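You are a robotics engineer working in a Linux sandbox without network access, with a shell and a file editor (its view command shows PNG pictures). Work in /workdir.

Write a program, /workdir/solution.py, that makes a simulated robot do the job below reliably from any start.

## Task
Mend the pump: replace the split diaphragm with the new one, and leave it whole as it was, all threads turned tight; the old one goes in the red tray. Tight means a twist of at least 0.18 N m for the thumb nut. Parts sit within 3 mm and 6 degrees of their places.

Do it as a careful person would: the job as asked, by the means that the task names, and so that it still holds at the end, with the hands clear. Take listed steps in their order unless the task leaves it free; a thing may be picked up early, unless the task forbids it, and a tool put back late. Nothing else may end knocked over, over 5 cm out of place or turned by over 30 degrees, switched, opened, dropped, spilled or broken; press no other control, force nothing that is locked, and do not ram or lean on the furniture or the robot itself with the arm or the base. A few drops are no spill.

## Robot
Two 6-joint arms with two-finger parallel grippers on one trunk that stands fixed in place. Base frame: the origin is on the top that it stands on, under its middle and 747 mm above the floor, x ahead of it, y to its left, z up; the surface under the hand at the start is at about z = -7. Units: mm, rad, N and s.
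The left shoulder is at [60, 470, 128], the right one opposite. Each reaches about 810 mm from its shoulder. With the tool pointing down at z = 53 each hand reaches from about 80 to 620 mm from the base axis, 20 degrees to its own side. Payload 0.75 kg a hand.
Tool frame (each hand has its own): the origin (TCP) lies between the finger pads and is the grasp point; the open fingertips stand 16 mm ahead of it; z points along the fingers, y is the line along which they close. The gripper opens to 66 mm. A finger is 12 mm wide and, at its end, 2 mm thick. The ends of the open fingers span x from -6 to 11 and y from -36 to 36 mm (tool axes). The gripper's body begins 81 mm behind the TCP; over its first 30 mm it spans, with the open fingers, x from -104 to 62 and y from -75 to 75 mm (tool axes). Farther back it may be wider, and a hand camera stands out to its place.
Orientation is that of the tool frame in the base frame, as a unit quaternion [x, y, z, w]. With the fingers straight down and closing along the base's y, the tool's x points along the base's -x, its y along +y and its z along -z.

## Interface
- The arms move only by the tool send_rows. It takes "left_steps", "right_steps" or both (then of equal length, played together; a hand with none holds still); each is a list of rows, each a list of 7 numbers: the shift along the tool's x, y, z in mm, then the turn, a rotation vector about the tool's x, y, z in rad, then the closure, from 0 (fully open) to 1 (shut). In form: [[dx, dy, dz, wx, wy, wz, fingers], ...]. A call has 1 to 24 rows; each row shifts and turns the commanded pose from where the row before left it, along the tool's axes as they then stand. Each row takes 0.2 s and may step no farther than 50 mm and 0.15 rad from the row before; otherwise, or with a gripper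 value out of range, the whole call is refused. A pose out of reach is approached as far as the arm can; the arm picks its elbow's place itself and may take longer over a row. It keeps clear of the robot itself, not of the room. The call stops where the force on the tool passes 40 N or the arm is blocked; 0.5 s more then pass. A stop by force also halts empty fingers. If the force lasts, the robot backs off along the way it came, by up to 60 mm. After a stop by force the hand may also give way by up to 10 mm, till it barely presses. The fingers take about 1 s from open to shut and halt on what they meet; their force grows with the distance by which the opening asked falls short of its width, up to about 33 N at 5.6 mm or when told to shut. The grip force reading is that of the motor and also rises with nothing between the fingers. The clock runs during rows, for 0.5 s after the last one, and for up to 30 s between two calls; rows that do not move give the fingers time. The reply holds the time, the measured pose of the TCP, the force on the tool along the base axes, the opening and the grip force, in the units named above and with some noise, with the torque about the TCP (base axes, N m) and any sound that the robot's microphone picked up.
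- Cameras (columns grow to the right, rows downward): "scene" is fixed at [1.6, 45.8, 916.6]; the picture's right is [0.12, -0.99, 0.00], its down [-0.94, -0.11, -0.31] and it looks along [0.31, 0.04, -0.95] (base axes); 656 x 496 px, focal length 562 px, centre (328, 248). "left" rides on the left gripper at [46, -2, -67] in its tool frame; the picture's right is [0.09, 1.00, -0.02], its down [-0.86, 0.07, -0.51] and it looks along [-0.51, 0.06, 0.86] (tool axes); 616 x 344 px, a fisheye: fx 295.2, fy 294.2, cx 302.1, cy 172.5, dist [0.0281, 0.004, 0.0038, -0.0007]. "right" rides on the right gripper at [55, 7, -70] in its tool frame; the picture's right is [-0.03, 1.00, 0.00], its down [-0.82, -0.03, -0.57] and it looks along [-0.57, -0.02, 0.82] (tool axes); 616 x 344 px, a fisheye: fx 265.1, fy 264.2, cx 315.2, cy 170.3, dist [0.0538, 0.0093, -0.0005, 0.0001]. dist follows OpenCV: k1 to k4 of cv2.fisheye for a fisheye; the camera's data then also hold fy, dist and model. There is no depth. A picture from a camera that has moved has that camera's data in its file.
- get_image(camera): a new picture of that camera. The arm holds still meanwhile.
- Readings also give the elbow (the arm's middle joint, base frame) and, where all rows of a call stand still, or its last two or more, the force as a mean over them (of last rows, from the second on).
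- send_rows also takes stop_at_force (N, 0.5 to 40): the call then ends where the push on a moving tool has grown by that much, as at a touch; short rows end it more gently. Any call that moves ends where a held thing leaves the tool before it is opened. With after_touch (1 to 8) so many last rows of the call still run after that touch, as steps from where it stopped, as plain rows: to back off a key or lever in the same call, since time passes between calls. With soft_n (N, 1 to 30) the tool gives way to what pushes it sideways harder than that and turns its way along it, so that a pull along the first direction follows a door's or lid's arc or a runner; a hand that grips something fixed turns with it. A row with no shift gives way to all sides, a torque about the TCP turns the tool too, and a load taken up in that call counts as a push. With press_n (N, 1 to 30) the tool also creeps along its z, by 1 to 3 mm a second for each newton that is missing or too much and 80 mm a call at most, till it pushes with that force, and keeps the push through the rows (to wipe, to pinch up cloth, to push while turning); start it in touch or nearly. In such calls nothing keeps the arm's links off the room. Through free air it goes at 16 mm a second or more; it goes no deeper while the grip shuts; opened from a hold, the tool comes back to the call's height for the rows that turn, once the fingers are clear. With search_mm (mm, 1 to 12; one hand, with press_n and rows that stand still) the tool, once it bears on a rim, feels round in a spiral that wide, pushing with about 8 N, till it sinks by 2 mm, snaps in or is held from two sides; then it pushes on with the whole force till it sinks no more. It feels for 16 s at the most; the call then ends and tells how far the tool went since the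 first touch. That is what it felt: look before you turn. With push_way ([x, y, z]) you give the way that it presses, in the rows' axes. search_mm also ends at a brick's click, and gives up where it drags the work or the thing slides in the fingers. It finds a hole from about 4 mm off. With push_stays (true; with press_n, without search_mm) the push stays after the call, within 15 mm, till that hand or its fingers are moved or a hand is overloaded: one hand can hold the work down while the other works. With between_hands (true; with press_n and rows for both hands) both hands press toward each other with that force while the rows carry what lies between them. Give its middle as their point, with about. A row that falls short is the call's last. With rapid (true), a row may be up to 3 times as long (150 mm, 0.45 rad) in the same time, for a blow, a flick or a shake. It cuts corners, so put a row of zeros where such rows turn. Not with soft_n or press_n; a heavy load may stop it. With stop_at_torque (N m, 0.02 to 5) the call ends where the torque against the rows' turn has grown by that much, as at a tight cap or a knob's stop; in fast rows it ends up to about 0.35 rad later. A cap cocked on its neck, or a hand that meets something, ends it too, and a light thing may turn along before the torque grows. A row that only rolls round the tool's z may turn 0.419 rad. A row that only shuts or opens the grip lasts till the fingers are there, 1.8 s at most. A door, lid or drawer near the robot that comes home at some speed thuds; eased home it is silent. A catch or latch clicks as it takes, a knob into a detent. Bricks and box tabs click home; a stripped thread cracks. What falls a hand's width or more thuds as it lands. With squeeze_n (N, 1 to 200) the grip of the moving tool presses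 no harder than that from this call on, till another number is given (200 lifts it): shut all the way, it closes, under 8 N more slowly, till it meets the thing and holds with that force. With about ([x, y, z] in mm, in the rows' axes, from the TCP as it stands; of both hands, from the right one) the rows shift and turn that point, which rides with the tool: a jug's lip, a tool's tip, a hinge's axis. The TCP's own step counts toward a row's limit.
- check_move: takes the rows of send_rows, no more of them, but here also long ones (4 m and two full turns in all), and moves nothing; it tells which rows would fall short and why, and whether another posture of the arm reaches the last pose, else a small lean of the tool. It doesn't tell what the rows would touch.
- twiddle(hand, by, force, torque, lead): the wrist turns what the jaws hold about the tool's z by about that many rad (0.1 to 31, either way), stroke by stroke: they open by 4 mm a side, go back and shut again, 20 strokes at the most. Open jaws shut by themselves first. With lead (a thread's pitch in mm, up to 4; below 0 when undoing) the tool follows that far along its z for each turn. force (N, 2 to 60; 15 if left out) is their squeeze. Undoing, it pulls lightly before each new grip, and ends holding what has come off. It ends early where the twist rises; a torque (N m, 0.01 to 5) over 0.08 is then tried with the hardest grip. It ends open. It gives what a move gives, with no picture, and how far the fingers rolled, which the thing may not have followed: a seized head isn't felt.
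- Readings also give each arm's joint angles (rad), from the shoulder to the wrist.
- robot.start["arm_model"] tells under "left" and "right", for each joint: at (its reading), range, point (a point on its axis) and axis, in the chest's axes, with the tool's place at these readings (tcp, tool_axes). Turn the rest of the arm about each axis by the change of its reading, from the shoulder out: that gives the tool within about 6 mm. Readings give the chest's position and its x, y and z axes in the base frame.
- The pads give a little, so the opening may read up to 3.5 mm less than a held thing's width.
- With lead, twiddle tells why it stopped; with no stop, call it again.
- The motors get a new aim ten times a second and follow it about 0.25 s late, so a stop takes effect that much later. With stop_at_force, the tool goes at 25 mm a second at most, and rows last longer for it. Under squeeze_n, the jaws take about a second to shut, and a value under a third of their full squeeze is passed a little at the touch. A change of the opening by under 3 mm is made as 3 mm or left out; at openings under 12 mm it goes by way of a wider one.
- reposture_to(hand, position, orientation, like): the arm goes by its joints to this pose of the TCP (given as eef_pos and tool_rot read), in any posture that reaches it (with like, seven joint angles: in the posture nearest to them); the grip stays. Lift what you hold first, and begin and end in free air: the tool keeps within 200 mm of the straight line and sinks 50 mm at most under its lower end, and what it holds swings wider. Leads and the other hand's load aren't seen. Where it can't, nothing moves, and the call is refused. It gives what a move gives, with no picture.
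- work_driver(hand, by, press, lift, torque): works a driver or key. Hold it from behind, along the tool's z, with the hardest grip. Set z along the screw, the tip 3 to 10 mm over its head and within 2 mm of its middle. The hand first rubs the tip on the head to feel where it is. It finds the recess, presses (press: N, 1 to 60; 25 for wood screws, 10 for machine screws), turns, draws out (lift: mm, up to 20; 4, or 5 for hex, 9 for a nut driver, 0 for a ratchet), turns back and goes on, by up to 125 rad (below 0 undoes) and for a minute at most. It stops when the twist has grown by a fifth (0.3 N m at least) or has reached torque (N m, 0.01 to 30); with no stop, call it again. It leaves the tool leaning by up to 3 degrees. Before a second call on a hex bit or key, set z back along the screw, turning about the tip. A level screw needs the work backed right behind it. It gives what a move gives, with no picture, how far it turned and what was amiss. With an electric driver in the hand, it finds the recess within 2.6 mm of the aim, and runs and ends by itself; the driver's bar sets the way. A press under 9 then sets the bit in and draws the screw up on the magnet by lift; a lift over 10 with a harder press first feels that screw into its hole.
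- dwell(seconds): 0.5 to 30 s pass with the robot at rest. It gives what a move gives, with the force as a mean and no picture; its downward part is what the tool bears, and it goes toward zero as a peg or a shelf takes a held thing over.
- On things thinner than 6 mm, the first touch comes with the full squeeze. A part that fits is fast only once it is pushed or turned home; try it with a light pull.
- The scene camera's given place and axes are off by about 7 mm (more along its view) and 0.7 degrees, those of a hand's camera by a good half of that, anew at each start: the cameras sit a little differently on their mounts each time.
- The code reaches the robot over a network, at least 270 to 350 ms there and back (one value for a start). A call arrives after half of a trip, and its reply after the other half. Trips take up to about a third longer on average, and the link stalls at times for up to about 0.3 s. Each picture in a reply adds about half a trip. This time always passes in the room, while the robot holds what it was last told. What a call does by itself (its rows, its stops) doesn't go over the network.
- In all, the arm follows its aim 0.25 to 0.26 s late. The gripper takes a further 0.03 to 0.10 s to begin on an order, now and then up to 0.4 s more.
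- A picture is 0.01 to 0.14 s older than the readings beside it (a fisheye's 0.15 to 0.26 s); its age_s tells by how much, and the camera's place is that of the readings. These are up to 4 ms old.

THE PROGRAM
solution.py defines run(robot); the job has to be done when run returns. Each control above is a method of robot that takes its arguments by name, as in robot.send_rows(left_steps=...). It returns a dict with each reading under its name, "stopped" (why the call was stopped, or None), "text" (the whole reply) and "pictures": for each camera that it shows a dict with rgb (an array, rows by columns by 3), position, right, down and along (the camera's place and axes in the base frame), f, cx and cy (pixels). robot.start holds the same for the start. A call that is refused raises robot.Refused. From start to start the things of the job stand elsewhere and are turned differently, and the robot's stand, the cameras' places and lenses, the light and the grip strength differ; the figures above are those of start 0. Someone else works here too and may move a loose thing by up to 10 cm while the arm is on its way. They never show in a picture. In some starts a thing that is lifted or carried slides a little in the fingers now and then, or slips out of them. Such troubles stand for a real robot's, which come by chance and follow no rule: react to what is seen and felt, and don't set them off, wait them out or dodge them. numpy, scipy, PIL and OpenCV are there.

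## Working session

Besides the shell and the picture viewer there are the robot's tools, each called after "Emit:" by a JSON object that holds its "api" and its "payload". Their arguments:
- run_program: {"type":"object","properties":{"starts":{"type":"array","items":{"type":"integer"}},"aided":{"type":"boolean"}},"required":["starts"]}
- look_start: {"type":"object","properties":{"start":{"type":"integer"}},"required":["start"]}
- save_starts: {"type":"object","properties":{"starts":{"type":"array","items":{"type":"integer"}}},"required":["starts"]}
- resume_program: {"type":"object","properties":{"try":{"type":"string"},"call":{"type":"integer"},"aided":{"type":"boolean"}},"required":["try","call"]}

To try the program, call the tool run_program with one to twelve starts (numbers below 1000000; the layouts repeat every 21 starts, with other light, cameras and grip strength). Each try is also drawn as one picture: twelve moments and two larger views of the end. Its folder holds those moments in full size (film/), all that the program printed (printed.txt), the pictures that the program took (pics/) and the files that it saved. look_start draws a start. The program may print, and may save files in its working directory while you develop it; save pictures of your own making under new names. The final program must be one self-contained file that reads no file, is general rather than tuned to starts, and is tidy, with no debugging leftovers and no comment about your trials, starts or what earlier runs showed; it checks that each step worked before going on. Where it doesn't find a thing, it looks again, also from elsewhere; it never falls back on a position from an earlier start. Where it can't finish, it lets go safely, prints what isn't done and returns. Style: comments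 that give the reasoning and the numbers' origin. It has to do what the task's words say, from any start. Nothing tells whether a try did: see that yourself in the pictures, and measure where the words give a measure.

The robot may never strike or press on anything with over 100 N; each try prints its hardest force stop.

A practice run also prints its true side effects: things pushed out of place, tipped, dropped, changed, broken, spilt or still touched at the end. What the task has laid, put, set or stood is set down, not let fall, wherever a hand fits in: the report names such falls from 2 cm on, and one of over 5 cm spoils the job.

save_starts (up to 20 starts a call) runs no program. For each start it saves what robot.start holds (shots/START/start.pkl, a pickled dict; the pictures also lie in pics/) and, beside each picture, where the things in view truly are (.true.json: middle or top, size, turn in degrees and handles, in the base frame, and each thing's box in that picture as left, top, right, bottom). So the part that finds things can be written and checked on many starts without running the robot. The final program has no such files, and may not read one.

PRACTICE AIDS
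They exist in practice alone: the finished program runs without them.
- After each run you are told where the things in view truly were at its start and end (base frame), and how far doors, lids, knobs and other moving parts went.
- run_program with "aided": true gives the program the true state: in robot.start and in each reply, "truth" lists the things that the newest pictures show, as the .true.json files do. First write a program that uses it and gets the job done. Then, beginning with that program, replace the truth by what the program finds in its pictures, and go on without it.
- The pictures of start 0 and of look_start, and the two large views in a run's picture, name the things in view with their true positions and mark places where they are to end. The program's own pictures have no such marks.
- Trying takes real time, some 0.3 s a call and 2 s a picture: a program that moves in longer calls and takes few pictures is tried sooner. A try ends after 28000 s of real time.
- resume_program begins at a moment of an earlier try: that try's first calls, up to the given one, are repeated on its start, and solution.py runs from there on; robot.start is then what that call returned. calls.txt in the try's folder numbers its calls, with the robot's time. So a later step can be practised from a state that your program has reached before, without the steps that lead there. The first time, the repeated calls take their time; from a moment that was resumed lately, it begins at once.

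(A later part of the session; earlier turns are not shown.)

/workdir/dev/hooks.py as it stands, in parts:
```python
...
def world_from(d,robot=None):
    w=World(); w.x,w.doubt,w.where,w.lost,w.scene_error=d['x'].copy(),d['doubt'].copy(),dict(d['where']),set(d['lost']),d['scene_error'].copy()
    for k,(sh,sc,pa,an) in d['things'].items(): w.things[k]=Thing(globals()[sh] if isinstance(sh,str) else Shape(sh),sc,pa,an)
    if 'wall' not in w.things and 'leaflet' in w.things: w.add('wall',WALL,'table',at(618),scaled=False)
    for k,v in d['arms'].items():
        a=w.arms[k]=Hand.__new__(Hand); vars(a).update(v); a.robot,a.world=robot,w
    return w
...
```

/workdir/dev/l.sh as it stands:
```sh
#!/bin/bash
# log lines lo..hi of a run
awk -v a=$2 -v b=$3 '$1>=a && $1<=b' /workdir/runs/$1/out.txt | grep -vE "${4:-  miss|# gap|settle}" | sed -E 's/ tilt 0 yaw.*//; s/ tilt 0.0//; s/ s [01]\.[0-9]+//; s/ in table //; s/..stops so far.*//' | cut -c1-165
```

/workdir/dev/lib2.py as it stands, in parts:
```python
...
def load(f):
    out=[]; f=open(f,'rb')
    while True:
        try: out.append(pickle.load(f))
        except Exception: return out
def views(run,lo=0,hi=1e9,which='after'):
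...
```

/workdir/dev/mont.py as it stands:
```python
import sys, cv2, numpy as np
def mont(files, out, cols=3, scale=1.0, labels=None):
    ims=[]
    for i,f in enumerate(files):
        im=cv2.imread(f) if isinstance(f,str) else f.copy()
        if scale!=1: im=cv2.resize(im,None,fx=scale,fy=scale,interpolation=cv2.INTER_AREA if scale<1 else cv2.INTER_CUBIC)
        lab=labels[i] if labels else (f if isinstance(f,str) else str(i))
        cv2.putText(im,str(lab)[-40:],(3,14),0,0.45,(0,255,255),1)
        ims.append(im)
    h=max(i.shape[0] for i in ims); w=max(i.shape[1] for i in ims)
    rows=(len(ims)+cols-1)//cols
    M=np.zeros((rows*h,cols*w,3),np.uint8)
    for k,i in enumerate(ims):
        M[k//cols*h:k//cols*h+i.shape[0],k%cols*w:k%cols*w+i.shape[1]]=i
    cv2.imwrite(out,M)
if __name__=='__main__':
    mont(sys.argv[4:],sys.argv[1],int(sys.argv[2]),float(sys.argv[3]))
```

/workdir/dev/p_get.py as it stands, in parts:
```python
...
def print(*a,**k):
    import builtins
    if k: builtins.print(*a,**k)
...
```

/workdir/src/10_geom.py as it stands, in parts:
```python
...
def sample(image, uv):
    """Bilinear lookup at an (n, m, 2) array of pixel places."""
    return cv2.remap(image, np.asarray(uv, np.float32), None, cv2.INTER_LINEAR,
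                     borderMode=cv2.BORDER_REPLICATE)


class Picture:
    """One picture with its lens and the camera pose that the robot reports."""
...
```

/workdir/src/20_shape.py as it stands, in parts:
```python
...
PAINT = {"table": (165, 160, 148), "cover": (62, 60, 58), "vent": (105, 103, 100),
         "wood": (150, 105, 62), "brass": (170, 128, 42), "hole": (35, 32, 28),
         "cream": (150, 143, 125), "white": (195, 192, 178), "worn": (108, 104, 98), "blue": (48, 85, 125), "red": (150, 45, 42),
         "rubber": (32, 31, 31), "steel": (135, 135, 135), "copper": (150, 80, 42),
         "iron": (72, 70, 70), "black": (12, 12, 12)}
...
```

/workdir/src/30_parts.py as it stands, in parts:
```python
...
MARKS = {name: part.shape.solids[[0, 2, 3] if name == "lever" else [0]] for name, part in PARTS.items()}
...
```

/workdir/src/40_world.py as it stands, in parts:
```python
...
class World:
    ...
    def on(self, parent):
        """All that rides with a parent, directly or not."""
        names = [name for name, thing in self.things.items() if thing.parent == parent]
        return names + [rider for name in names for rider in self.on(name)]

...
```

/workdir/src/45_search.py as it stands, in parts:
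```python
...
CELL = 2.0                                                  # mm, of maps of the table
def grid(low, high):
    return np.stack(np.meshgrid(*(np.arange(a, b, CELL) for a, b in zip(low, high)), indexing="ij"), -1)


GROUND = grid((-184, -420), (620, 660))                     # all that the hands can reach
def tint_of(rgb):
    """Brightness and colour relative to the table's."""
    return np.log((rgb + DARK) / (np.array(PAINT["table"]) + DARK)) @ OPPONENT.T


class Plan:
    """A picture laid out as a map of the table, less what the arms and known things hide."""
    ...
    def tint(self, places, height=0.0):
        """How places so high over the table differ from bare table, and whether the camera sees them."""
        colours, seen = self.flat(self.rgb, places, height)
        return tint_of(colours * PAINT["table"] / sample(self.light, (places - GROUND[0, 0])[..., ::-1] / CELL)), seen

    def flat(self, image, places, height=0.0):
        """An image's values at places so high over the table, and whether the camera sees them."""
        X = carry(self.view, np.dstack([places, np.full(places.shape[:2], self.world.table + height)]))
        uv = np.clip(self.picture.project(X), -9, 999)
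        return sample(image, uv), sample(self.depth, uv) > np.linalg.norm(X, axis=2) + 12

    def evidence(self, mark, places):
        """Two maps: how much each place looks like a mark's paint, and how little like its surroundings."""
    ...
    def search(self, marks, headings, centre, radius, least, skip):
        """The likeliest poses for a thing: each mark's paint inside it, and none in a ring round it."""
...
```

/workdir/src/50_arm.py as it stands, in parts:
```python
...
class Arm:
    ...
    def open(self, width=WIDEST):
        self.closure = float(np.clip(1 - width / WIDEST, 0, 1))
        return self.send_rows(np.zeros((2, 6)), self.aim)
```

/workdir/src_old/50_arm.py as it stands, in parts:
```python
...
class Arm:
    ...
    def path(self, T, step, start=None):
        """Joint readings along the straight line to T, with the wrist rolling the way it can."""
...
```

```bash
cd /workdir && cat > dev/an23.py <<'E'
exec(open('/workdir/dev/lib2.py').read())
import re
from multiprocessing import Pool
def one(d):
    run=os.path.basename(d); txt=open(d+'/out.txt').read()
    m=re.findall(r'^(\d+) ## STEP (9|10) ',txt,re.M)
    if not m: return []
    lo=int(m[0][0]); hi=int(m[1][0]) if len(m)>1 else lo+35
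    try: V={**views(run,0,5),**views(run,lo+1,hi)}
    except Exception as e: return []
    return [(run,n,p) for n,p in V.items()]
if __name__=='__main__':
    ds=sorted(glob.glob('/workdir/runs/05[0247]*')+glob.glob('/workdir/runs/064*'))
    out=[]
    for d in ds:
        for run,n,p in one(d):
            del p.w; out.append((run,n,vars(p)))
    pickle.dump(out,open('/workdir/dev/trayset.pkl','wb')); print(len(out))
E
time python3 dev/an23.py; ls -la dev/trayset.pkl; nproc; sed -n 55,113p src/10_geom.py
```

```text
292
-rw-r--r-- 1 agent agent 873105650 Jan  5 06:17 dev/trayset.pkl
2


def sample(image, uv):
    """Bilinear lookup at an (n, m, 2) array of pixel places."""
    return cv2.remap(image, np.asarray(uv, np.float32), None, cv2.INTER_LINEAR,
                     borderMode=cv2.BORDER_REPLICATE)


class Picture:
    """One picture with its lens and the camera pose that the robot reports."""

    def __init__(self, reply, name):
        data, self.name = reply["pictures"][name], name
        self.rgb = np.asarray(data["rgb"], np.float32)
        axes = np.array([data["right"], data["down"], data["along"]], float).T
        self.read = frame(Rotation.from_matrix(axes).as_matrix(), data["position"])
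        self.focal = np.array([data["f"], data.get("fy", data["f"])])
        self.centre = np.array([data["cx"], data["cy"]]) - 0.5   # pixel middles are at .5
        self.dist = np.array(data["dist"]) if data.get("model") == "fisheye" else None
        self.size = np.array(self.rgb.shape[1::-1])
        self.joints, self._slopes = {}, {}

    def _stretch(self, angle):
        a, k = angle * angle, self.dist
        return 1 + a * (k[0] + a * (k[1] + a * (k[2] + a * k[3])))

    def project(self, X):
        if self.dist is None:
            return X[..., :2] / np.maximum(X[..., 2:], 1.0) * self.focal + self.centre
        r = np.hypot(X[..., 0], X[..., 1]) + 1e-9
        angle = np.minimum(np.arctan2(r, X[..., 2]), 1.6)
        return X[..., :2] * (angle * self._stretch(angle) / r)[..., None] * self.focal + self.centre

    def rays(self, uv):
        m = (np.asarray(uv, float) - self.centre) / self.focal
        r = np.linalg.norm(m, axis=-1, keepdims=True) + 1e-9
        angle = np.arctan(r)
        if self.dist is not None:
            for _ in range(10):
                angle = r / self._stretch(angle)
        return np.concatenate([m / r * np.sin(angle), np.cos(angle)], -1)

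    def inside(self, uv, margin=4):
        ok = np.all((uv > margin) & (uv < self.size - 1 - margin), axis=-1)
        if self.dist is not None:                                # a fisheye's corners are black
            ok &= np.linalg.norm(uv - self.centre, axis=-1) < 300
        return ok

    def slopes(self, blur):
        """Colour gradients along the columns and rows, and the local mean colour."""
        if blur not in self._slopes:
            soft = cv2.GaussianBlur(self.rgb, (0, 0), blur)
            gain = 2.5 * np.hypot(blur, 1.0) / 8    # makes a step's peak slope equal its height
            self._slopes[blur] = (cv2.Sobel(soft, -1, 1, 0, scale=gain),
                                  cv2.Sobel(soft, -1, 0, 1, scale=gain),
                                  cv2.GaussianBlur(soft, (0, 0), blur + 1.0) + DARK)
        return self._slopes[blur]


real	0m14.634s
user	0m10.639s
sys	0m2.712s
```

```bash
cd /workdir && cat > dev/an24.py <<'E'
exec(open('/workdir/dev/lib2.py').read())
S=pickle.load(open('/workdir/dev/trayset.pkl','rb'))
runs={}
for run,n,v in S:
    p=Picture.__new__(Picture); vars(p).update(v); runs.setdefault(run,[]).append(p)
got=[]
def log(k,*a):
    if k=='search': got.append(a)
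print('wanted',tint_of(np.array(PAINT['red'],float)))
for run,ps in runs.items():
    line=[]
    for p in ps:
        w=world_from(p.before); p.joints={k:a.q for k,a in w.arms.items()}
        if 'tray' not in w.things: continue
        if w.on(p.name) : continue
        pl=Plan(w,p,['tray']); got.clear()
        L=list(pl.search(np.array(MARKS['tray']),np.radians(np.arange(-90,90,6)),(300,100),900,0.1,()))
        if not L: line.append(f'{p.name[0]}:-'); continue
        T=L[0]; inside=grid((-40,-32),(40,32))@T[:2,:2].T+T[:2,3]; t,seen=pl.tint(inside,14)
        other=[g[0] for g in got if np.linalg.norm(g[1]-got[0][1])>110]
        if seen.mean()>0.6: line.append(f"{p.name[0]}:{got[0][0]:.2f} {np.median(t[seen],0)}")
    print(run,' '.join(line[:3]))
E
time python3 dev/an24.py
```

```text
wanted [-0.71  1.14  0.55]
050_start22 s:0.95 [-0.47  1.01  0.59] l:0.71 [-0.49  0.95  0.56] r:0.91 [-0.39  0.95  0.43]
050_start23 s:0.86 [-0.49  0.88  0.31] r:0.32 [-0.49  0.76  0.28]
050_start33 s:0.95 [-0.42  1.01  0.53] r:0.66 [-0.3   0.91  0.39] r:0.55 [-0.28  0.81  0.32]
050_start9 s:0.77 [-0.57  0.89  0.2 ] s:0.49 [-0.51  0.96  0.23] r:0.48 [-0.66  0.92  0.24]
052_start207 s:0.84 [-0.75  0.96  0.85] r:0.83 [-0.68  1.16  0.86] l:0.45 [-0.77  0.86  0.61]
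052_start21 s:0.93 [-0.55  1.14  0.38] r:0.72 [-0.48  0.92  0.29] l:0.36 [-0.59  0.89  0.43]
052_start27 s:0.83 [-0.59  0.85  0.3 ] r:0.79 [-0.68  1.04  0.29] s:-
052_start31 s:0.79 [-0.43  0.73  0.38] r:0.89 [-0.49  0.84  0.55] s:0.15 [-0.98  0.63  1.26]
052_start32 s:0.83 [-0.53  0.78  0.46] r:0.46 [-0.71  0.9   0.36] r:0.62 [-0.6   0.86  0.34]
052_start36 s:0.79 [-0.47  0.82  0.26] r:0.75 [-0.52  0.91  0.35] l:0.51 [-0.53  0.9   0.21]
054_start205 s:0.66 [-0.5   0.98  0.08] r:0.73 [-0.58  1.    0.13] l:0.28 [-0.61  0.89  0.11]
054_start213 s:0.64 [-0.5   0.64  0.51] r:0.79 [-0.57  0.81  0.69] l:0.48 [-0.62  0.75  0.45]
054_start217 s:0.76 [-0.84  1.15  1.14] r:0.81 [-0.75  1.09  1.  ] l:0.55 [-0.92  1.12  0.97]
054_start218 s:0.75 [-0.43  1.01  0.15] l:0.35 [-0.48  1.16  0.27] l:0.43 [-0.59  1.15  0.26]
054_start34 s:0.77 [-0.52  0.87  0.2 ] r:0.73 [-0.38  0.93  0.14] l:0.32 [-0.61  0.99  0.14]
054_start35 s:0.99 [-0.71  1.15  0.61] l:0.72 [-0.8   1.07  0.76] r:0.92 [-0.59  0.94  0.61]
054_start38 s:0.77 [-0.43  0.83  0.23] r:0.47 [-0.68  1.09  0.52] r:0.81 [-0.63  1.14  0.53]
054_start40 s:0.77 [-0.32  0.73  0.35] r:0.58 [-0.5   0.92  0.42] r:0.68 [-0.44  0.81  0.37]
057_start420 s:0.91 [-0.74  0.93  0.63] r:0.71 [-0.73  0.86  0.6 ] l:0.49 [-0.86  0.79  0.51]
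057_start421 s:0.86 [-0.66  0.83  0.49] l:0.76 [-0.77  1.03  0.77] r:0.68 [-0.65  0.77  0.64]
057_start422 s:0.59 [-0.26  0.68  0.14] r:0.45 [-0.46  0.82  0.22] r:0.64 [-0.38  0.74  0.18]
057_start423 s:0.64 [-0.6   0.87  0.13] r:0.53 [-0.52  0.71  0.21] l:0.22 [-0.65  0.83  0.11]
057_start424 s:0.75 [-0.45  0.85  0.17] r:0.74 [-0.58  1.03  0.2 ] l:0.51 [-0.64  0.87  0.3 ]
057_start425 s:0.89 [-0.65  0.85  0.63] r:0.75 [-0.52  0.79  0.5 ] l:0.51 [-0.61  0.8   0.41]
057_start426 s:0.70 [-0.29  0.58  0.25] r:0.88 [-0.56  1.01  0.5 ] l:0.48 [-0.43  0.74  0.42]
057_start427 s:0.65 [-0.91  0.9   0.28] r:0.67 [-0.62  0.87  0.2 ] l:0.18 [-0.79  0.7   0.21]
057_start434 s:0.63 [-0.53  0.6   0.22] r:0.69 [-0.43  0.63  0.27] l:0.36 [-0.7   0.81  0.43]
057_start439 s:0.76 [-0.52  0.95  0.16] l:0.77 [-0.5   1.03  0.28] r:0.89 [-0.55  1.02  0.31]
064_start639 s:0.82 [-0.62  0.81  0.33] r:0.27 [-0.63  0.83  0.21] r:0.70 [-0.56  0.97  0.25]
064_start640 s:0.82 [-0.48  0.75  0.53] r:0.25 [-0.87  0.95  1.18] r:0.52 [-0.78  0.89  1.05]
064_start641 s:0.78 [-0.38  0.91  0.18] r:0.57 [-0.53  1.01  0.28] r:0.69 [-0.41  0.82  0.22]
064_start642 s:0.63 [-0.55  0.89  0.72] r:- r:0.25 [-0.19  0.6   0.32]
064_start643 s:0.60 [-0.59  0.71  0.26] r:0.59 [-0.75  1.14  0.31] r:0.76 [-0.64  1.05  0.26]
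064_start644 s:0.76 [-0.75  0.83  0.28] r:0.68 [-0.68  0.78  0.34] l:0.43 [-0.91  0.81  0.33]
064_start645 s:0.77 [-0.66  1.03  1.1 ] r:0.70 [-0.55  0.9   0.83] l:0.39 [-0.69  0.98  0.74]
064_start646 s:0.73 [-0.56  1.07  0.22] r:0.79 [-0.65  1.23  0.27] l:0.41 [-0.67  1.18  0.17]
064_start647 s:0.89 [-0.52  1.13  0.29] r:0.89 [-0.56  1.15  0.55] s:0.56 [-0.49  1.08  0.27]
064_start648 s:0.61 [-0.37  0.58  0.34] r:0.62 [-0.34  0.62  0.37] l:0.41 [-0.51  0.79  0.38]
064_start649 s:0.94 [-0.45  1.18  0.43] r:0.86 [-0.48  1.1   0.43] l:0.52 [-0.54  1.24  0.59]
064_start650 s:0.91 [-0.67  1.05  0.45] r:0.92 [-0.69  1.1   0.43] l:0.53 [-0.76  1.07  0.41]
real	2m31.966s
user	2m51.005s
sys	0m3.235s
```

```bash
cd /workdir && cat > dev/an25.py <<'E'
exec(open('/workdir/dev/lib2.py').read())
V={**views('064_start642',384,416,'before')}
ims=[]
SHOW={'search'}
for n in (386,388,400,402,414,416):
    p=V[n]; w=p.w
    pl=Plan(w,p,['tray']); places=grid((100,-220),(380,60))
    like,unlike,seen=pl.evidence(MARKS['tray'][0],places)
    col,_=pl.flat(pl.rgb,places,14); light=sample(pl.light,(places-GROUND[0,0])[...,::-1]/CELL)
    ims.append(np.vstack([col[...,::-1],light[...,::-1],np.dstack([like*255]*3),np.dstack([unlike*255]*3)]))
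    print(n); list(pl.search(np.array(MARKS['tray']),np.radians(np.arange(-90,90,4)),(237,-82),60,0.1,()))
cv2.imwrite('view/a.jpg',cv2.resize(np.hstack(ims),None,fx=1.5,fy=1.5))
E
python3 dev/an25.py
```

```text
386
  # search 0.18 [227. -74.] -62.0
388
  # search 0.24 [235. -74.] 26.0
  # search 0.16 [211. -66.] 54.0
  # search 0.1 [229. -48.] 26.0
400
  # search 0.25 [237. -78.] -78.0
  # search 0.18 [237. -52.] 18.0
402
  # search 0.36 [235. -82.] -78.0
  # search 0.27 [223. -60.] 18.0
  # search 0.23 [209. -82.] 58.0
414
  # search 0.49 [235. -78.] -78.0
  # search 0.35 [223. -56.] -6.0
  # search 0.29 [249. -56.] 14.0
416
  # search 0.42 [235. -80.] -78.0
  # search 0.34 [223. -58.] 62.0
  # search 0.25 [209. -80.] 58.0[ WARN:0@2.195] global loadsave.cpp:1063 imwrite_ Unsupported depth image for selected encoder is fallbacked to CV_8U.
```

View /workdir/view/a.jpg

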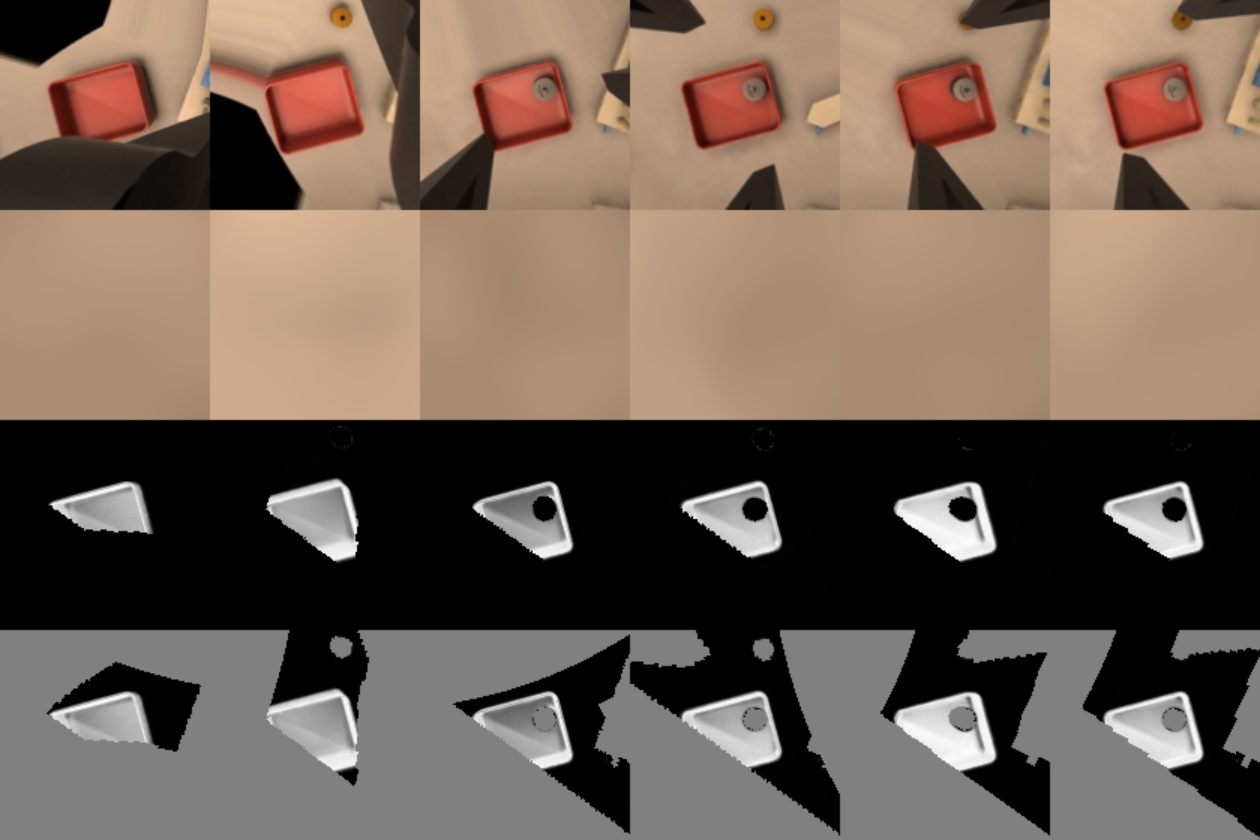

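```bash
cd /workdir && rm dev/trayset.pkl; cat > dev/an26.py <<'E'
exec(open('/workdir/dev/lib2.py').read())
import re
rows={}
for d in sorted(glob.glob('/workdir/shots/*')):
    s=int(os.path.basename(d)); r=pickle.load(open(d+'/start.pkl','rb')); rows[s]=r['pictures']['scene']
for d in sorted(glob.glob('/workdir/runs/0[3-9]*')):
    s=int(d.split('start')[1])
    try: r=pickle.load(open(d+'/log.pkl','rb'))[2]; rows[s]=r['pictures']['scene']
    except Exception: pass
for l in range(21):
    print(l,' | '.join(f"{s}:{np.round(p['position']).astype(int).tolist()}" for s,p in sorted(rows.items()) if s%21==l)[:230])
E
python3 dev/an26.py; for d in runs/064*; do echo $d $(grep -E "^(4|5|6) # search" $d/out.txt | head -1); done; python3 dev/mont.py view/a.jpg 2 0.6 runs/064_start642/ov/0004.jpg runs/050_start33/ov/000[345].jpg
```

```text
0 0:[2, 46, 917] | 21:[3, 271, 901] | 42:[91, 82, 947] | 63:[105, 52, 941] | 84:[64, 184, 935] | 105:[-136, -434, 573] | 126:[-65, 87, 1263] | 210:[97, 127, 947] | 420:[100, 122, 943] | 441:[-85, 378, 1228]
1 1:[-56, 218, 950] | 22:[-124, 197, 1095] | 211:[-148, 86, 1101] | 421:[-107, 135, 1110]
2 2:[-176, 419, 782] | 23:[-11, 96, 937] | 212:[-57, 91, 924] | 422:[-194, 507, 711]
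3 3:[-193, -123, 1230] | 24:[-58, 201, 1272] | 213:[-664, -580, 564] | 423:[-196, 46, 1241] | 444:[-307, -358, 622]
4 4:[-150, 37, 1244] | 25:[-123, -589, 395] | 46:[-112, -434, 664] | 67:[48, 30, 941] | 88:[-32, -390, 755] | 109:[70, -70, 936] | 214:[31, 67, 937] | 424:[2, 142, 924] | 445:[-317, 499, 495]
5 5:[-10, -8, 936] | 26:[26, -115, 934] | 215:[-110, -155, 1256] | 425:[109, -208, 930] | 446:[80, -71, 955]
6 6:[113, -588, 627] | 27:[-18, 461, 828] | 216:[60, 108, 961] | 426:[-128, 266, 1253]
7 7:[16, 18, 910] | 28:[-46, -318, 791] | 217:[-43, -68, 884] | 427:[-618, -646, 455] | 448:[-88, 17, 876]
8 8:[-118, -28, 1059] | 218:[-79, 26, 1071] | 428:[-76, 60, 1070]
9 9:[16, 25, 948] | 30:[-32, -108, 922] | 219:[-105, 139, 910] | 429:[-61, 158, 922] | 450:[-277, 462, 678] | 639:[-10, 93, 942]
10 10:[59, 282, 939] | 31:[45, 10, 950] | 220:[9, 212, 939] | 640:[80, 219, 956]
11 11:[-146, 203, 1229] | 32:[-32, 117, 902] | 200:[-10, 74, 910] | 641:[-97, -286, 736]
12 12:[-134, -354, 745] | 33:[-52, -60, 925] | 201:[-94, 192, 925] | 453:[-61, 310, 914] | 642:[-116, -610, 330]
13 13:[-120, -447, 702] | 34:[-46, 58, 947] | 202:[-93, -66, 925] | 454:[17, 93, 964] | 643:[-401, -415, 396]
14 14:[-115, -550, 889] | 35:[-111, -225, 1066] | 203:[-146, -192, 1020] | 434:[-80, 178, 913] | 644:[-108, 214, 898]
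15 15:[-100, 212, 1245] | 36:[-72, 160, 1261] | 204:[97, -104, 938] | 645:[-70, 41, 1269]
16 16:[-65, 146, 919] | 37:[-55, 125, 924] | 205:[-79, 162, 912] | 646:[-100, 2, 903]
17 17:[42, -47, 984] | 38:[-65, 341, 1303] | 206:[-14, -6, 976] | 647:[45, -84, 977]
18 18:[-237, 534, 1047] | 207:[-97, 310, 1198] | 648:[-125, 42, 1226]
19 19:[-25, 36, 1104] | 40:[-90, 296, 1279] | 208:[49, 138, 959] | 439:[-6, 162, 1095] | 649:[-40, 107, 933]
20 650:[-121, 362, 744]
runs/064_start639 4 # search 0.7 [380. 104.] -78.0
runs/064_start640 4 # search 0.7 [504. 108.] -98.0
runs/064_start641 4 # search 0.66 [456. 136.] -106.0
runs/064_start642 4 # search 0.42 [296. -54.] -126.0
runs/064_start643 4 # search 0.54 [484. 12.] -98.0
runs/064_start644 4 # search 0.73 [430. 178.] -86.0
runs/064_start645 4 # search 0.69 [484. 116.] -82.0
runs/064_start646 5 # search 0.66 [420. 100.] -90.0
runs/064_start647 4 # search 0.66 [452. 58.] -98.0
runs/064_start648 4 # search 0.7 [454. 92.] -86.0
runs/064_start649 4 # search 0.65 [446. 176.] -102.0
runs/064_start650 4 # search 0.66 [440. 26.] -82.0
```

View /workdir/view/a.jpg

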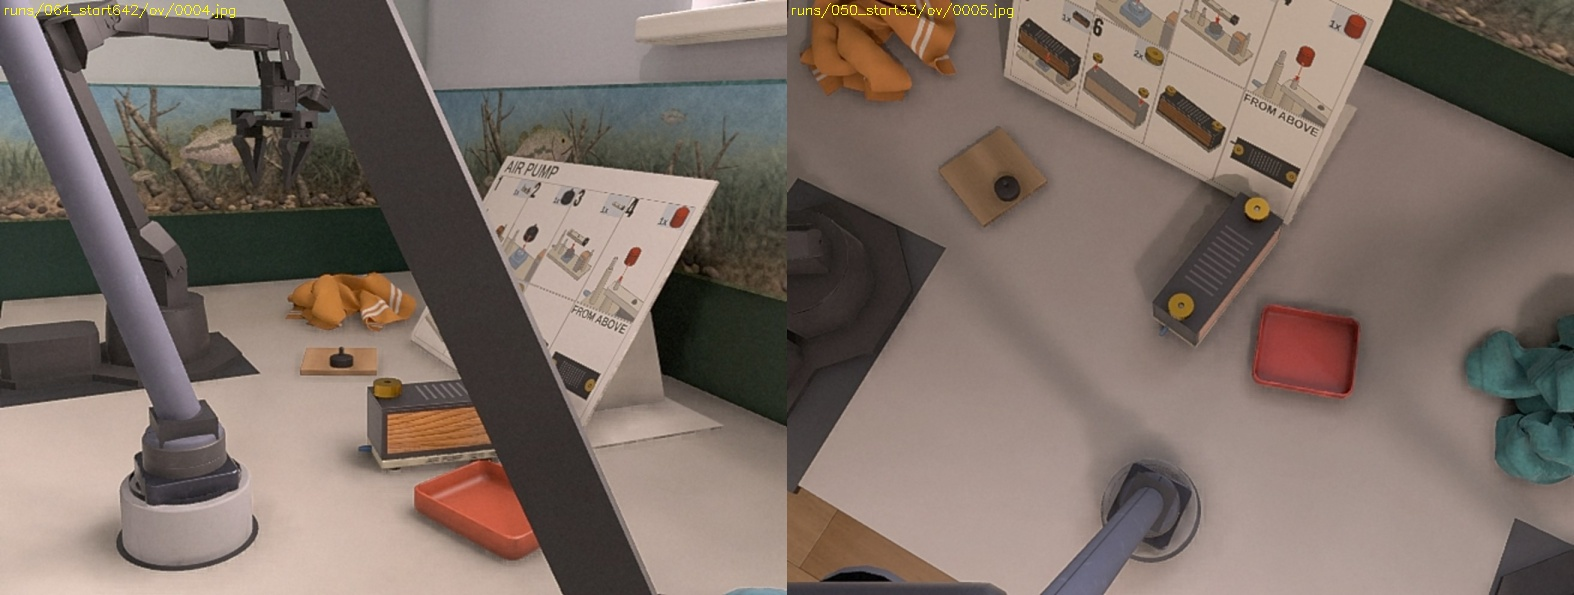

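```bash
cd /workdir && ls runs/064_start642/pics | head -8; python3 dev/mont.py view/a.jpg 3 0.8 runs/064_start642/pics/000_{scene,left,right}.png runs/064_start643/pics/000_{scene,left,right}.png; python3 - <<'E'
import pickle
f=open('/workdir/runs/064_start642/log.pkl','rb')
for i in range(8):
    n,kw,r=pickle.load(f)
    print(n,{k:v for k,v in r.items() if 'elbow' in k or 'eef' in k})
E
ls shots | wc -l; ls shots/25 shots/25/pics; grep -A12 leaflet shots/25/pics/*scene*.true.json | head -30 | tr -d ' \n' | cut -c1-400
```

```text
000_left.json
000_left.png
000_right.json
000_right.png
000_scene.json
000_scene.png
005_scene.json
005_scene.png
start {'left_eef_pos': [294.1, 198.7, 273.9], 'left_elbow': [102.0, 421.0, 427.1], 'right_eef_pos': [343.7, -86.3, 225.3], 'right_elbow': [169.9, -321.0, 372.1]}
send_rows {'left_eef_pos': [259.6, 580.9, 228.4], 'left_elbow': [-2.0, 434.1, 424.9], 'right_eef_pos': [343.3, -85.8, 225.1], 'right_elbow': [169.9, -321.0, 372.1]}
send_rows {'left_eef_pos': [259.6, 580.8, 228.4], 'left_elbow': [-2.0, 434.1, 424.9], 'right_eef_pos': [258.2, -577.7, 229.5], 'right_elbow': [-5.8, -433.1, 424.1]}
send_rows {'left_eef_pos': [259.6, 580.8, 228.3], 'left_elbow': [-2.0, 434.1, 424.9], 'right_eef_pos': [258.2, -578.9, 228.6], 'right_elbow': [-5.0, -433.0, 425.0]}
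get_image {}
note {}
note {}
send_rows {'left_eef_pos': [177.5, 33.2, 135.2], 'left_elbow': [97.0, 331.0, 398.0], 'right_eef_pos': [258.2, -579.0, 228.4], 'right_elbow': [-4.0, -432.9, 425.0]}
60
shots/25:
pics
start.pkl

shots/25/pics:
000_left.json
000_left.png
000_left.true.json
000_right.json
000_right.png
000_right.true.json
000_scene.json
000_scene.png
000_scene.true.json
{"time_s":0.0,"things":[{"name":"airpump","centre":[333.0,75.0,33.0],"size":[182.0,61.0,75.0],"yaw":-81.0,"tilt":0,"foot_top_z":[-4.0,71.0],"box":[305,345,431,398]},{"name":"pumpcover","centre":[334.0,68.0,34.0],"size":[169.0,61.0,52.0],"yaw":-81.0,"tilt":0,"foot_top_z":[8.0,60.0],"box":[304,298,433,391]},{"name":"newdiaphragm","centre":[366.0,321.0,14.0],"size":[31.0,31.0,24.0],"yaw":157.0,"tilt"
```

View /workdir/view/a.jpg

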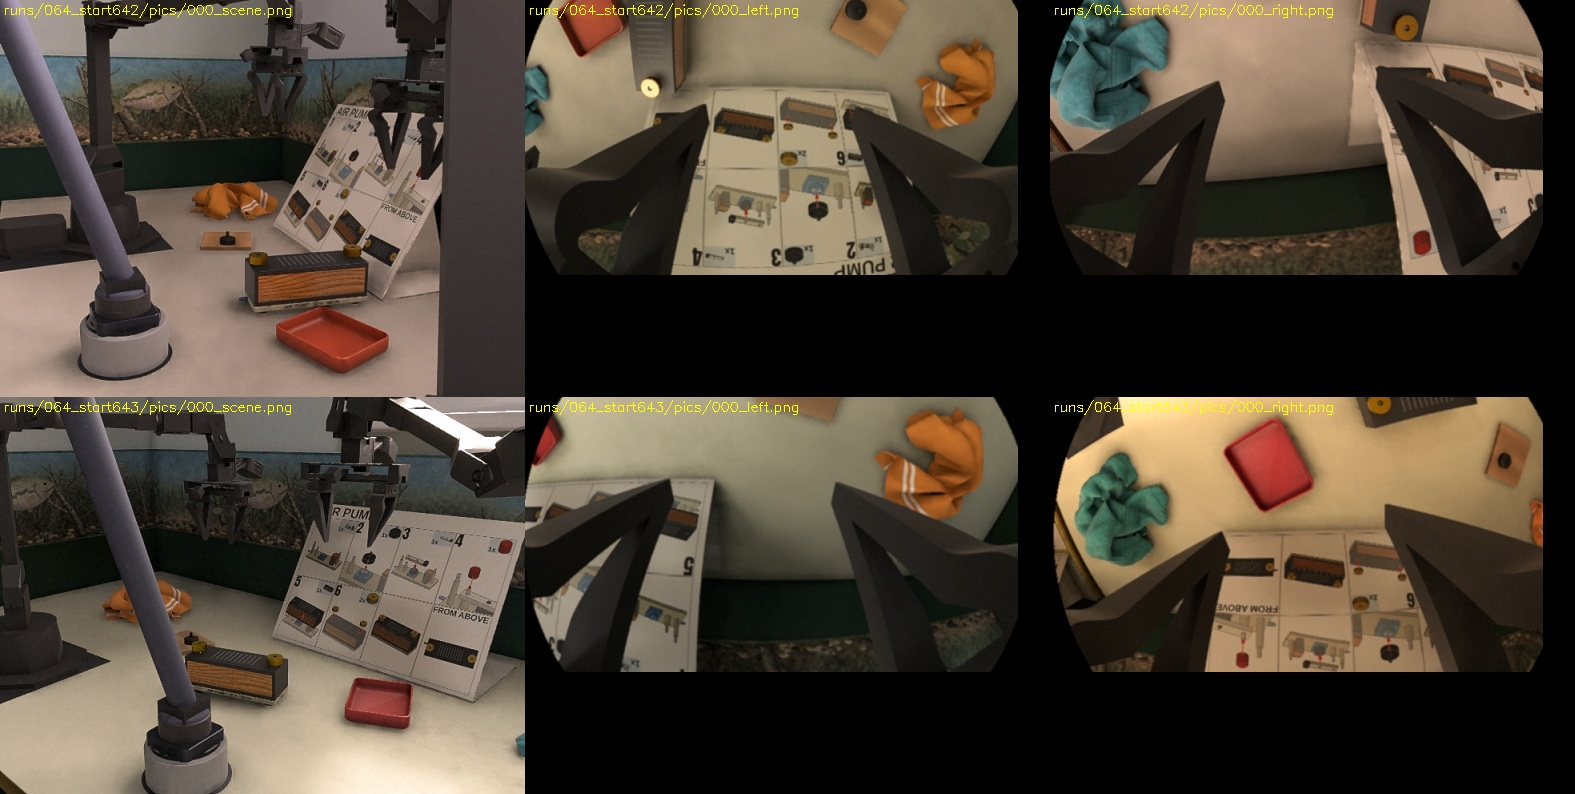

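```bash
cd /workdir && bash dev/l.sh 064_start639 440 510 | cut -c1-150
```

```text
440 948.2s l move<reach_for 6 [276.5 161.4  21.2] F [ 1.2 -2.5  1.5] Mz -0.01 w 33.2   
441 949.9s l open<pinch 2 [276.5 161.4  21.2] F [-0.2  0.2  1.4] Mz 0.05 w 15.7   
442 953.0s l move<lift 11 [275.5 162.3  44.5] F [-0.4  1.2 -3.3] Mz -0.01 w 15.7   
443    see keeper 1.00 |u| 0.9 at [274.5 164.1  21. ] yaw -59.4 tilt 0.1 in left [ 1.6  0.  23.2] 
444 955.2s l move<draw_clear 3 [274.6 163.7  45.2] F [ 2.2 -1.3 -3.2] Mz -0.01 w 15.7   
445 957.9s l go<come_over 9 [148.7 114.3 110.8] F [ 1.6 -1.2 -2.7] Mz -0.03 w 15.7   
446    see keeper 1.00 |u| 0.5 at [148.2 116.2  86.9] yaw -79.4 tilt 0.2 in left [ 1.4  0.  23.4] 
446    see pump 0.86 |u| 0.8 at [156.   68.4  -1.3] yaw -79.7 
447 960.5s l move<insert 5 [147.2 113.5  87.1] F [ 0.9 -0.9  2.9] Mz 0.0 w 15.7   
448 963.0s l home_in<line_up 8 [147.  113.6  81.6] F [ 0.9 -0.5  2.6] Mz 0.02 w 15.7   
449 965.4s l home_in<line_up 8 [146.8 112.5  80.3] F [-0.6 -1.6  2.3] Mz 0.04 w 15.7   
450    see keeper 1.00 |u| 0.4 at [145.9 113.7  56.2] yaw -80.0 tilt 0.3 in left [ 1.4  0.  23.5] 
450    see pump 0.90 |u| 1.5 at [155.7  68.4  -1.3] yaw -79.7 
451 968.5s l home_in<line_up 8 [146.9 112.9  80.9] F [ 1.  -4.3  1. ] Mz -0.02 w 15.7   
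452 971.0s l home_in<line_up 8 [146.9 113.6  80.6] F [ 1.6 -2.7  2.1] Mz 0.02 w 15.7   
453 973.5s l home_in<line_up 8 [147.2 114.8  79.7] F [0.  3.  0.4] Mz 0.02 w 15.7   
454    see keeper 1.00 |u| 0.3 at [146.7 116.4  55.7] yaw -79.5 tilt 0.2 in left [ 1.3  0.  23.6] 
454    see pump 0.82 |u| 0.4 at [155.7  68.4  -1.3] yaw -79.7 
455 976.6s l home_in<line_up 8 [146.8 114.1  81.5] F [ 0.5 -1.6  2.8] Mz 0.06 w 15.7   
456 979.0s l home_in<line_up 8 [146.1 112.9  81. ] F [ 0.8 -3.7  2.6] Mz -0.02 w 15.7   
457 981.5s l home_in<line_up 8 [146.4 115.5  80.7] F [0.6 1.6 2. ] Mz 0.05 w 15.7   
458    see keeper 1.00 |u| 0.2 at [146.  116.7  56.6] yaw -79.7 tilt 0.4 in left [ 1.3  0.  23.6] 
458    see pump 0.90 |u| 0.7 at [155.7  68.4  -1.3] yaw -79.7 
459 984.6s l home_in<line_up 8 [146.7 115.   80.3] F [0.6 0.7 1.8] Mz 0.02 w 15.7   
460 987.1s l home_in<line_up 8 [147.2 114.   80. ] F [ 1.3 -1.7  0.5] Mz 0.01 w 15.7   
461    see keeper 0.90 |u| 0.3 at [146.9 115.5  56.1] yaw -79.8 tilt 0.2 in left [ 1.3  0.  23.7] 
461    see pump 0.88 |u| 0.5 at [155.7  68.3  -1.3] yaw -79.7 
461 # probe (0, 0) [-44.9  -0.2  53.7]
462 989.6s l sink<insert 5 [147.3 114.2  76.5] F [-0.7 -0.6  4.6] Mz -0.02 w 15.7   
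462 # sunk [-45.1  -0.   -1.7]
463 991.5s l press<pushed_home 5 [147.3 114.9  75.5] F [-0.6 -3.9  8.8] Mz 0.03 w 15.7   
464 993.3s l press<pushed_home 5 [146.5 118.2  68.5] F [ 0.  -2.2  3.2] Mz -0.04 w 15.7   
465 995.2s l press<pushed_home 5 [146.3 118.3  66.9] F [ 1.6 -9.1 18.3] Mz 0.03 w 15.7   
465 # FAILED the keeper has skidded off its seat
466 997.7s l move<draw_clear 8 [146.5 118.6 109.7] F [ 0.   1.1 -3.2] Mz 0.0 w 15.7   
468 1001.3s l go<set_down 9 [290.8  48.1 106.2] F [-4.2  6.7 -1. ] Mz -0.01 w 15.7   
469    see keeper 1.00 |u| 2.7 at [290.6  48.6  82.4] yaw -60.0 tilt 6.2 in left [-0.3  0.  23.4] 
469 # place [290.   48.   -1.3] 0.0
470 1004.9s l move<set_down 10 [291.9  45.6  26.4] F [-6.4 10.8 -1. ] Mz -0.05 w 15.7   
471 1006.8s l sink<touch_down 5 [292.2  45.6  23. ] F [-6.6 12.2 -0.4] Mz 0.04 w 15.7   
472 1008.7s l sink<touch_down 5 [292.7  46.1  21.1] F [-3.8  6.2  0.8] Mz 0.04 w 15.7   
472 # ground -0.88
473 1010.5s l press<set_down 5 [292.6  46.5  22.2] F [-6.   8.8 -2.1] Mz 0.07 w 15.7   
474 1012.2s l open<set_down 2 [293.1  45.7  22.1] F [ 1.6 -4.5 -0.1] Mz 0.06 w 32.9   
475 1014.5s l move<back_off 7 [295.6  40.9  65.8] F [ 1.3 -4.2 -2.2] Mz 0.0 w 32.9   
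476    see keeper 0.97 |u| 1.2 at [291.1  49.3  -1.4] yaw -59.9 
477 1016.8s l open<looks_at 2 [296.   40.7  66.9] F [-3.3  5.2 -3.8] Mz 0.06 w 65.8   
478 1019.1s l go<views 7 [272.6  83.  118.9] F [ 4.5 -7.2  0.8] Mz -0.01 w 65.8   
480 1022.6s l go<views 10 [255.   36.8 115.4] F [-1.8  3.9  0.7] Mz 0.06 w 65.8   
482 1026.6s l go<views 13 [274.8   6.9 118.4] F [  4.3 -13.8   3.9] Mz 0.03 w 65.8   
483 # search 0.94 [291.1  49.3] -59.86
483    see keeper 1.00 |u| 0.5 at [290.8  49.5  -1.5] yaw -59.9 tilt 0.4 
483    see keeper 1.00 |u| 0.6 at [290.9  49.7  -1.5] yaw -59.9 tilt 0.1 
483    see keeper 1.00 |u| 1.0 at [291.   49.6  -1.7] yaw -59.8 tilt 0.1 
483    see keeper 1.00 |u| 0.5 at [290.9  49.6  -1.8] yaw -59.8 tilt 0.2 
483 # examine keeper 0.0 1.0
483    see keeper 0.81 |u| 2.8 at [286.1  44.2   6.4] yaw 146.4 tilt 90.3 
483    see keeper 0.73 |u| 1.7 at [292.8  43.6   7.1] yaw -162.1 tilt 90.1 
483    see keeper 0.73 |u| 0.3 at [293.1  43.3   6.7] yaw -162.6 tilt 90.2 
483    see keeper 0.74 |u| 0.6 at [294.   44.3   7.1] yaw -147.9 tilt 90.1 
483    see keeper 0.78 |u| 0.2 at [294.3  43.5   6.4] yaw -147.5 tilt 90.3 
483    see keeper 0.76 |u| 1.9 at [294.6  44.7   7.1] yaw -139.4 tilt 90.1 
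483    see keeper 0.79 |u| 0.5 at [294.9  43.9   6.4] yaw -140.2 tilt 90.3 
483    see keeper 0.80 |u| 1.8 at [288.6  57.4   7.1] yaw 18.4 tilt 90.0 
483    see keeper 0.79 |u| 0.4 at [288.9  57.2   6.7] yaw 18.1 tilt 90.1 
483    see keeper 0.74 |u| 0.5 at [286.4  56.5   7.1] yaw 31.9 tilt 90.0 
483    see keeper 0.73 |u| 0.3 at [286.5  56.4   6.9] yaw 32.1 tilt 90.0 
483    see keeper 0.76 |u| 1.8 at [285.   55.4   7.1] yaw 41.5 tilt 90.0 
483    see keeper 0.76 |u| 0.5 at [285.2  55.4   7. ] yaw 40.6 tilt 90.0 
483    see keeper 1.00 |u| 0.5 at [290.8  49.6  12.9] yaw -59.9 tilt 179.6 
483    see keeper 1.00 |u| 0.6 at [290.9  49.7  12.9] yaw -59.8 tilt 179.9 
483    see keeper 1.00 |u| 1.0 at [290.9  49.6  12.8] yaw -59.9 tilt 179.9 
483    see keeper 1.00 |u| 0.5 at [291.   49.6  12.7] yaw -60.0 tilt 179.7 
483 # search 0.91 [285.1  57.3] -59.86
483 # hollow -0.39
483 # hollow 0.0
484 1030.6s l open<reach_for 2 [274.7   7.1 117.4] F [ 0.9 -5.5  1.2] Mz 0.03 w 32.9   
485 1035.1s l go<reach_for 18 [293.1  47.8  93.6] F [ 3.3 -7.3 -0.6] Mz 0.04 w 32.9   
486    see keeper 1.00 |u| 1.1 at [291.   49.5  -1.7] yaw -59.9 tilt 0.3 
487 1038.0s l move<reach_for 7 [293.4  46.9  42.9] F [ 3.6 -5.9  2. ] Mz -0.06 w 32.9   
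488    see keeper 1.00 |u| 1.3 at [291.   49.4  -1.6] yaw -59.9 tilt 0.5 
489 1040.7s l move<reach_for 6 [292.4  47.6  21.9] F [-3.9  4.4  0.7] Mz -0.01 w 32.9   
490 1042.3s l open<pinch 2 [293.   46.6  22. ] F [-1.2  0.4  0.1] Mz 0.0 w 15.7   
491 1045.4s l move<lift 11 [293.2  46.   46.4] F [ 1.6 -5.1 -2.2] Mz 0.02 w 15.7   
492    see keeper 1.00 |u| 0.7 at [291.6  48.6  22.2] yaw -59.8 tilt 0.7 in left [ 2.6  0.1 23.8] 
493 1047.5s l move<draw_clear 3 [293.   47.   46.7] F [ 3.1 -5.5 -2.1] Mz 0.0 w 15.7   
494 1050.2s l go<come_over 9 [148.4 111.4 113.2] F [  2.9 -10.2   1.6] Mz 0.01 w 15.7   
495    see keeper 1.00 |u| 0.3 at [146.6 113.4  88.6] yaw -49.9 tilt 0.1 in left [ 2.6  0.1 23.9] 
495    see pump 0.57 |u| 0.3 at [155.8  68.2  -1.3] yaw -79.7 
496 1052.9s l move<insert 6 [148.4 113.   88.2] F [-0.3  2.2  0.1] Mz 0.0 w 15.7   
497 1055.4s l home_in<line_up 8 [149.6 113.1  82. ] F [ 1.3 -4.2  3.9] Mz 0.0 w 15.7   
498 1058.0s l home_in<line_up 8 [149.  113.2  80.8] F [ 0.7 -2.   1.4] Mz 0.0 w 15.7   
499    see keeper 0.90 |u| 0.1 at [147.3 115.4  56.3] yaw -49.4 tilt 0.4 in left [ 2.5  0.1 23.9] 
499    see pump 0.83 |u| 0.2 at [155.8  68.2  -1.3] yaw -79.7 
499 # probe (0, 0) [-45.    0.1  53.9]
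500 1060.4s l sink<insert 5 [148.7 113.8  78.4] F [ 0.  -0.8 10. ] Mz 0.0 w 15.7   
500 # sunk [-45.3   0.   -0.2]
501 1062.3s l sink<insert 5 [148.4 112.7  85.2] F [ 1.3 -4.5 -1.5] Mz 0.01 w 15.7   
502 1063.8s l move<insert 3 [148.3 114.3  85.5] F [-1.2  4.9 -2.3] Mz 0.04 w 15.7   
503 1066.2s l home_in<line_up 8 [148.6 112.6  81.1] F [-0.2  2.9 -0.1] Mz -0.01 w 15.7   
504 1068.7s l home_in<line_up 8 [149.9 111.5  81. ] F [ 2.2 -3.7  2. ] Mz 0.03 w 15.7   
505    see keeper 0.90 |u| 0.1 at [148.2 113.5  56.4] yaw -49.6 tilt 0.4 in left [ 2.5  0.1 23.9] 
505    see pump 0.76 |u| 0.1 at [155.8  68.2  -1.2] yaw -79.7 
506 1071.8s l home_in<line_up 8 [149.5 111.7  81.2] F [ 1.2 -2.5  2.3] Mz -0.01 w 15.7   
507 1074.3s l home_in<line_up 8 [149.1 112.2  80.6] F [0.8 0.9 0.4] Mz 0.01 w 15.7   
508    see keeper 0.90 |u| 0.2 at [147.4 114.3  56.4] yaw -49.7 tilt 0.2 in left [ 2.5  0.1 24. ] 
508    see pump 0.88 |u| 0.4 at [155.8  68.1  -1.2] yaw -79.7 
508 # probe (np.float64(0.9), np.float64(0.0)) [-44.   -0.1  54. ]
509 1076.8s l sink<insert 5 [149.  111.9  78.4] F [-0.2 -1.   9.1] Mz 0.04 w 15.7   
509 # sunk [-43.5  -0.   -0.3]
510 1078.7s l sink<insert 5 [149.3 110.5  86.1] F [ 2.4 -7.7  0.9] Mz 0.05 w 15.7   
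```

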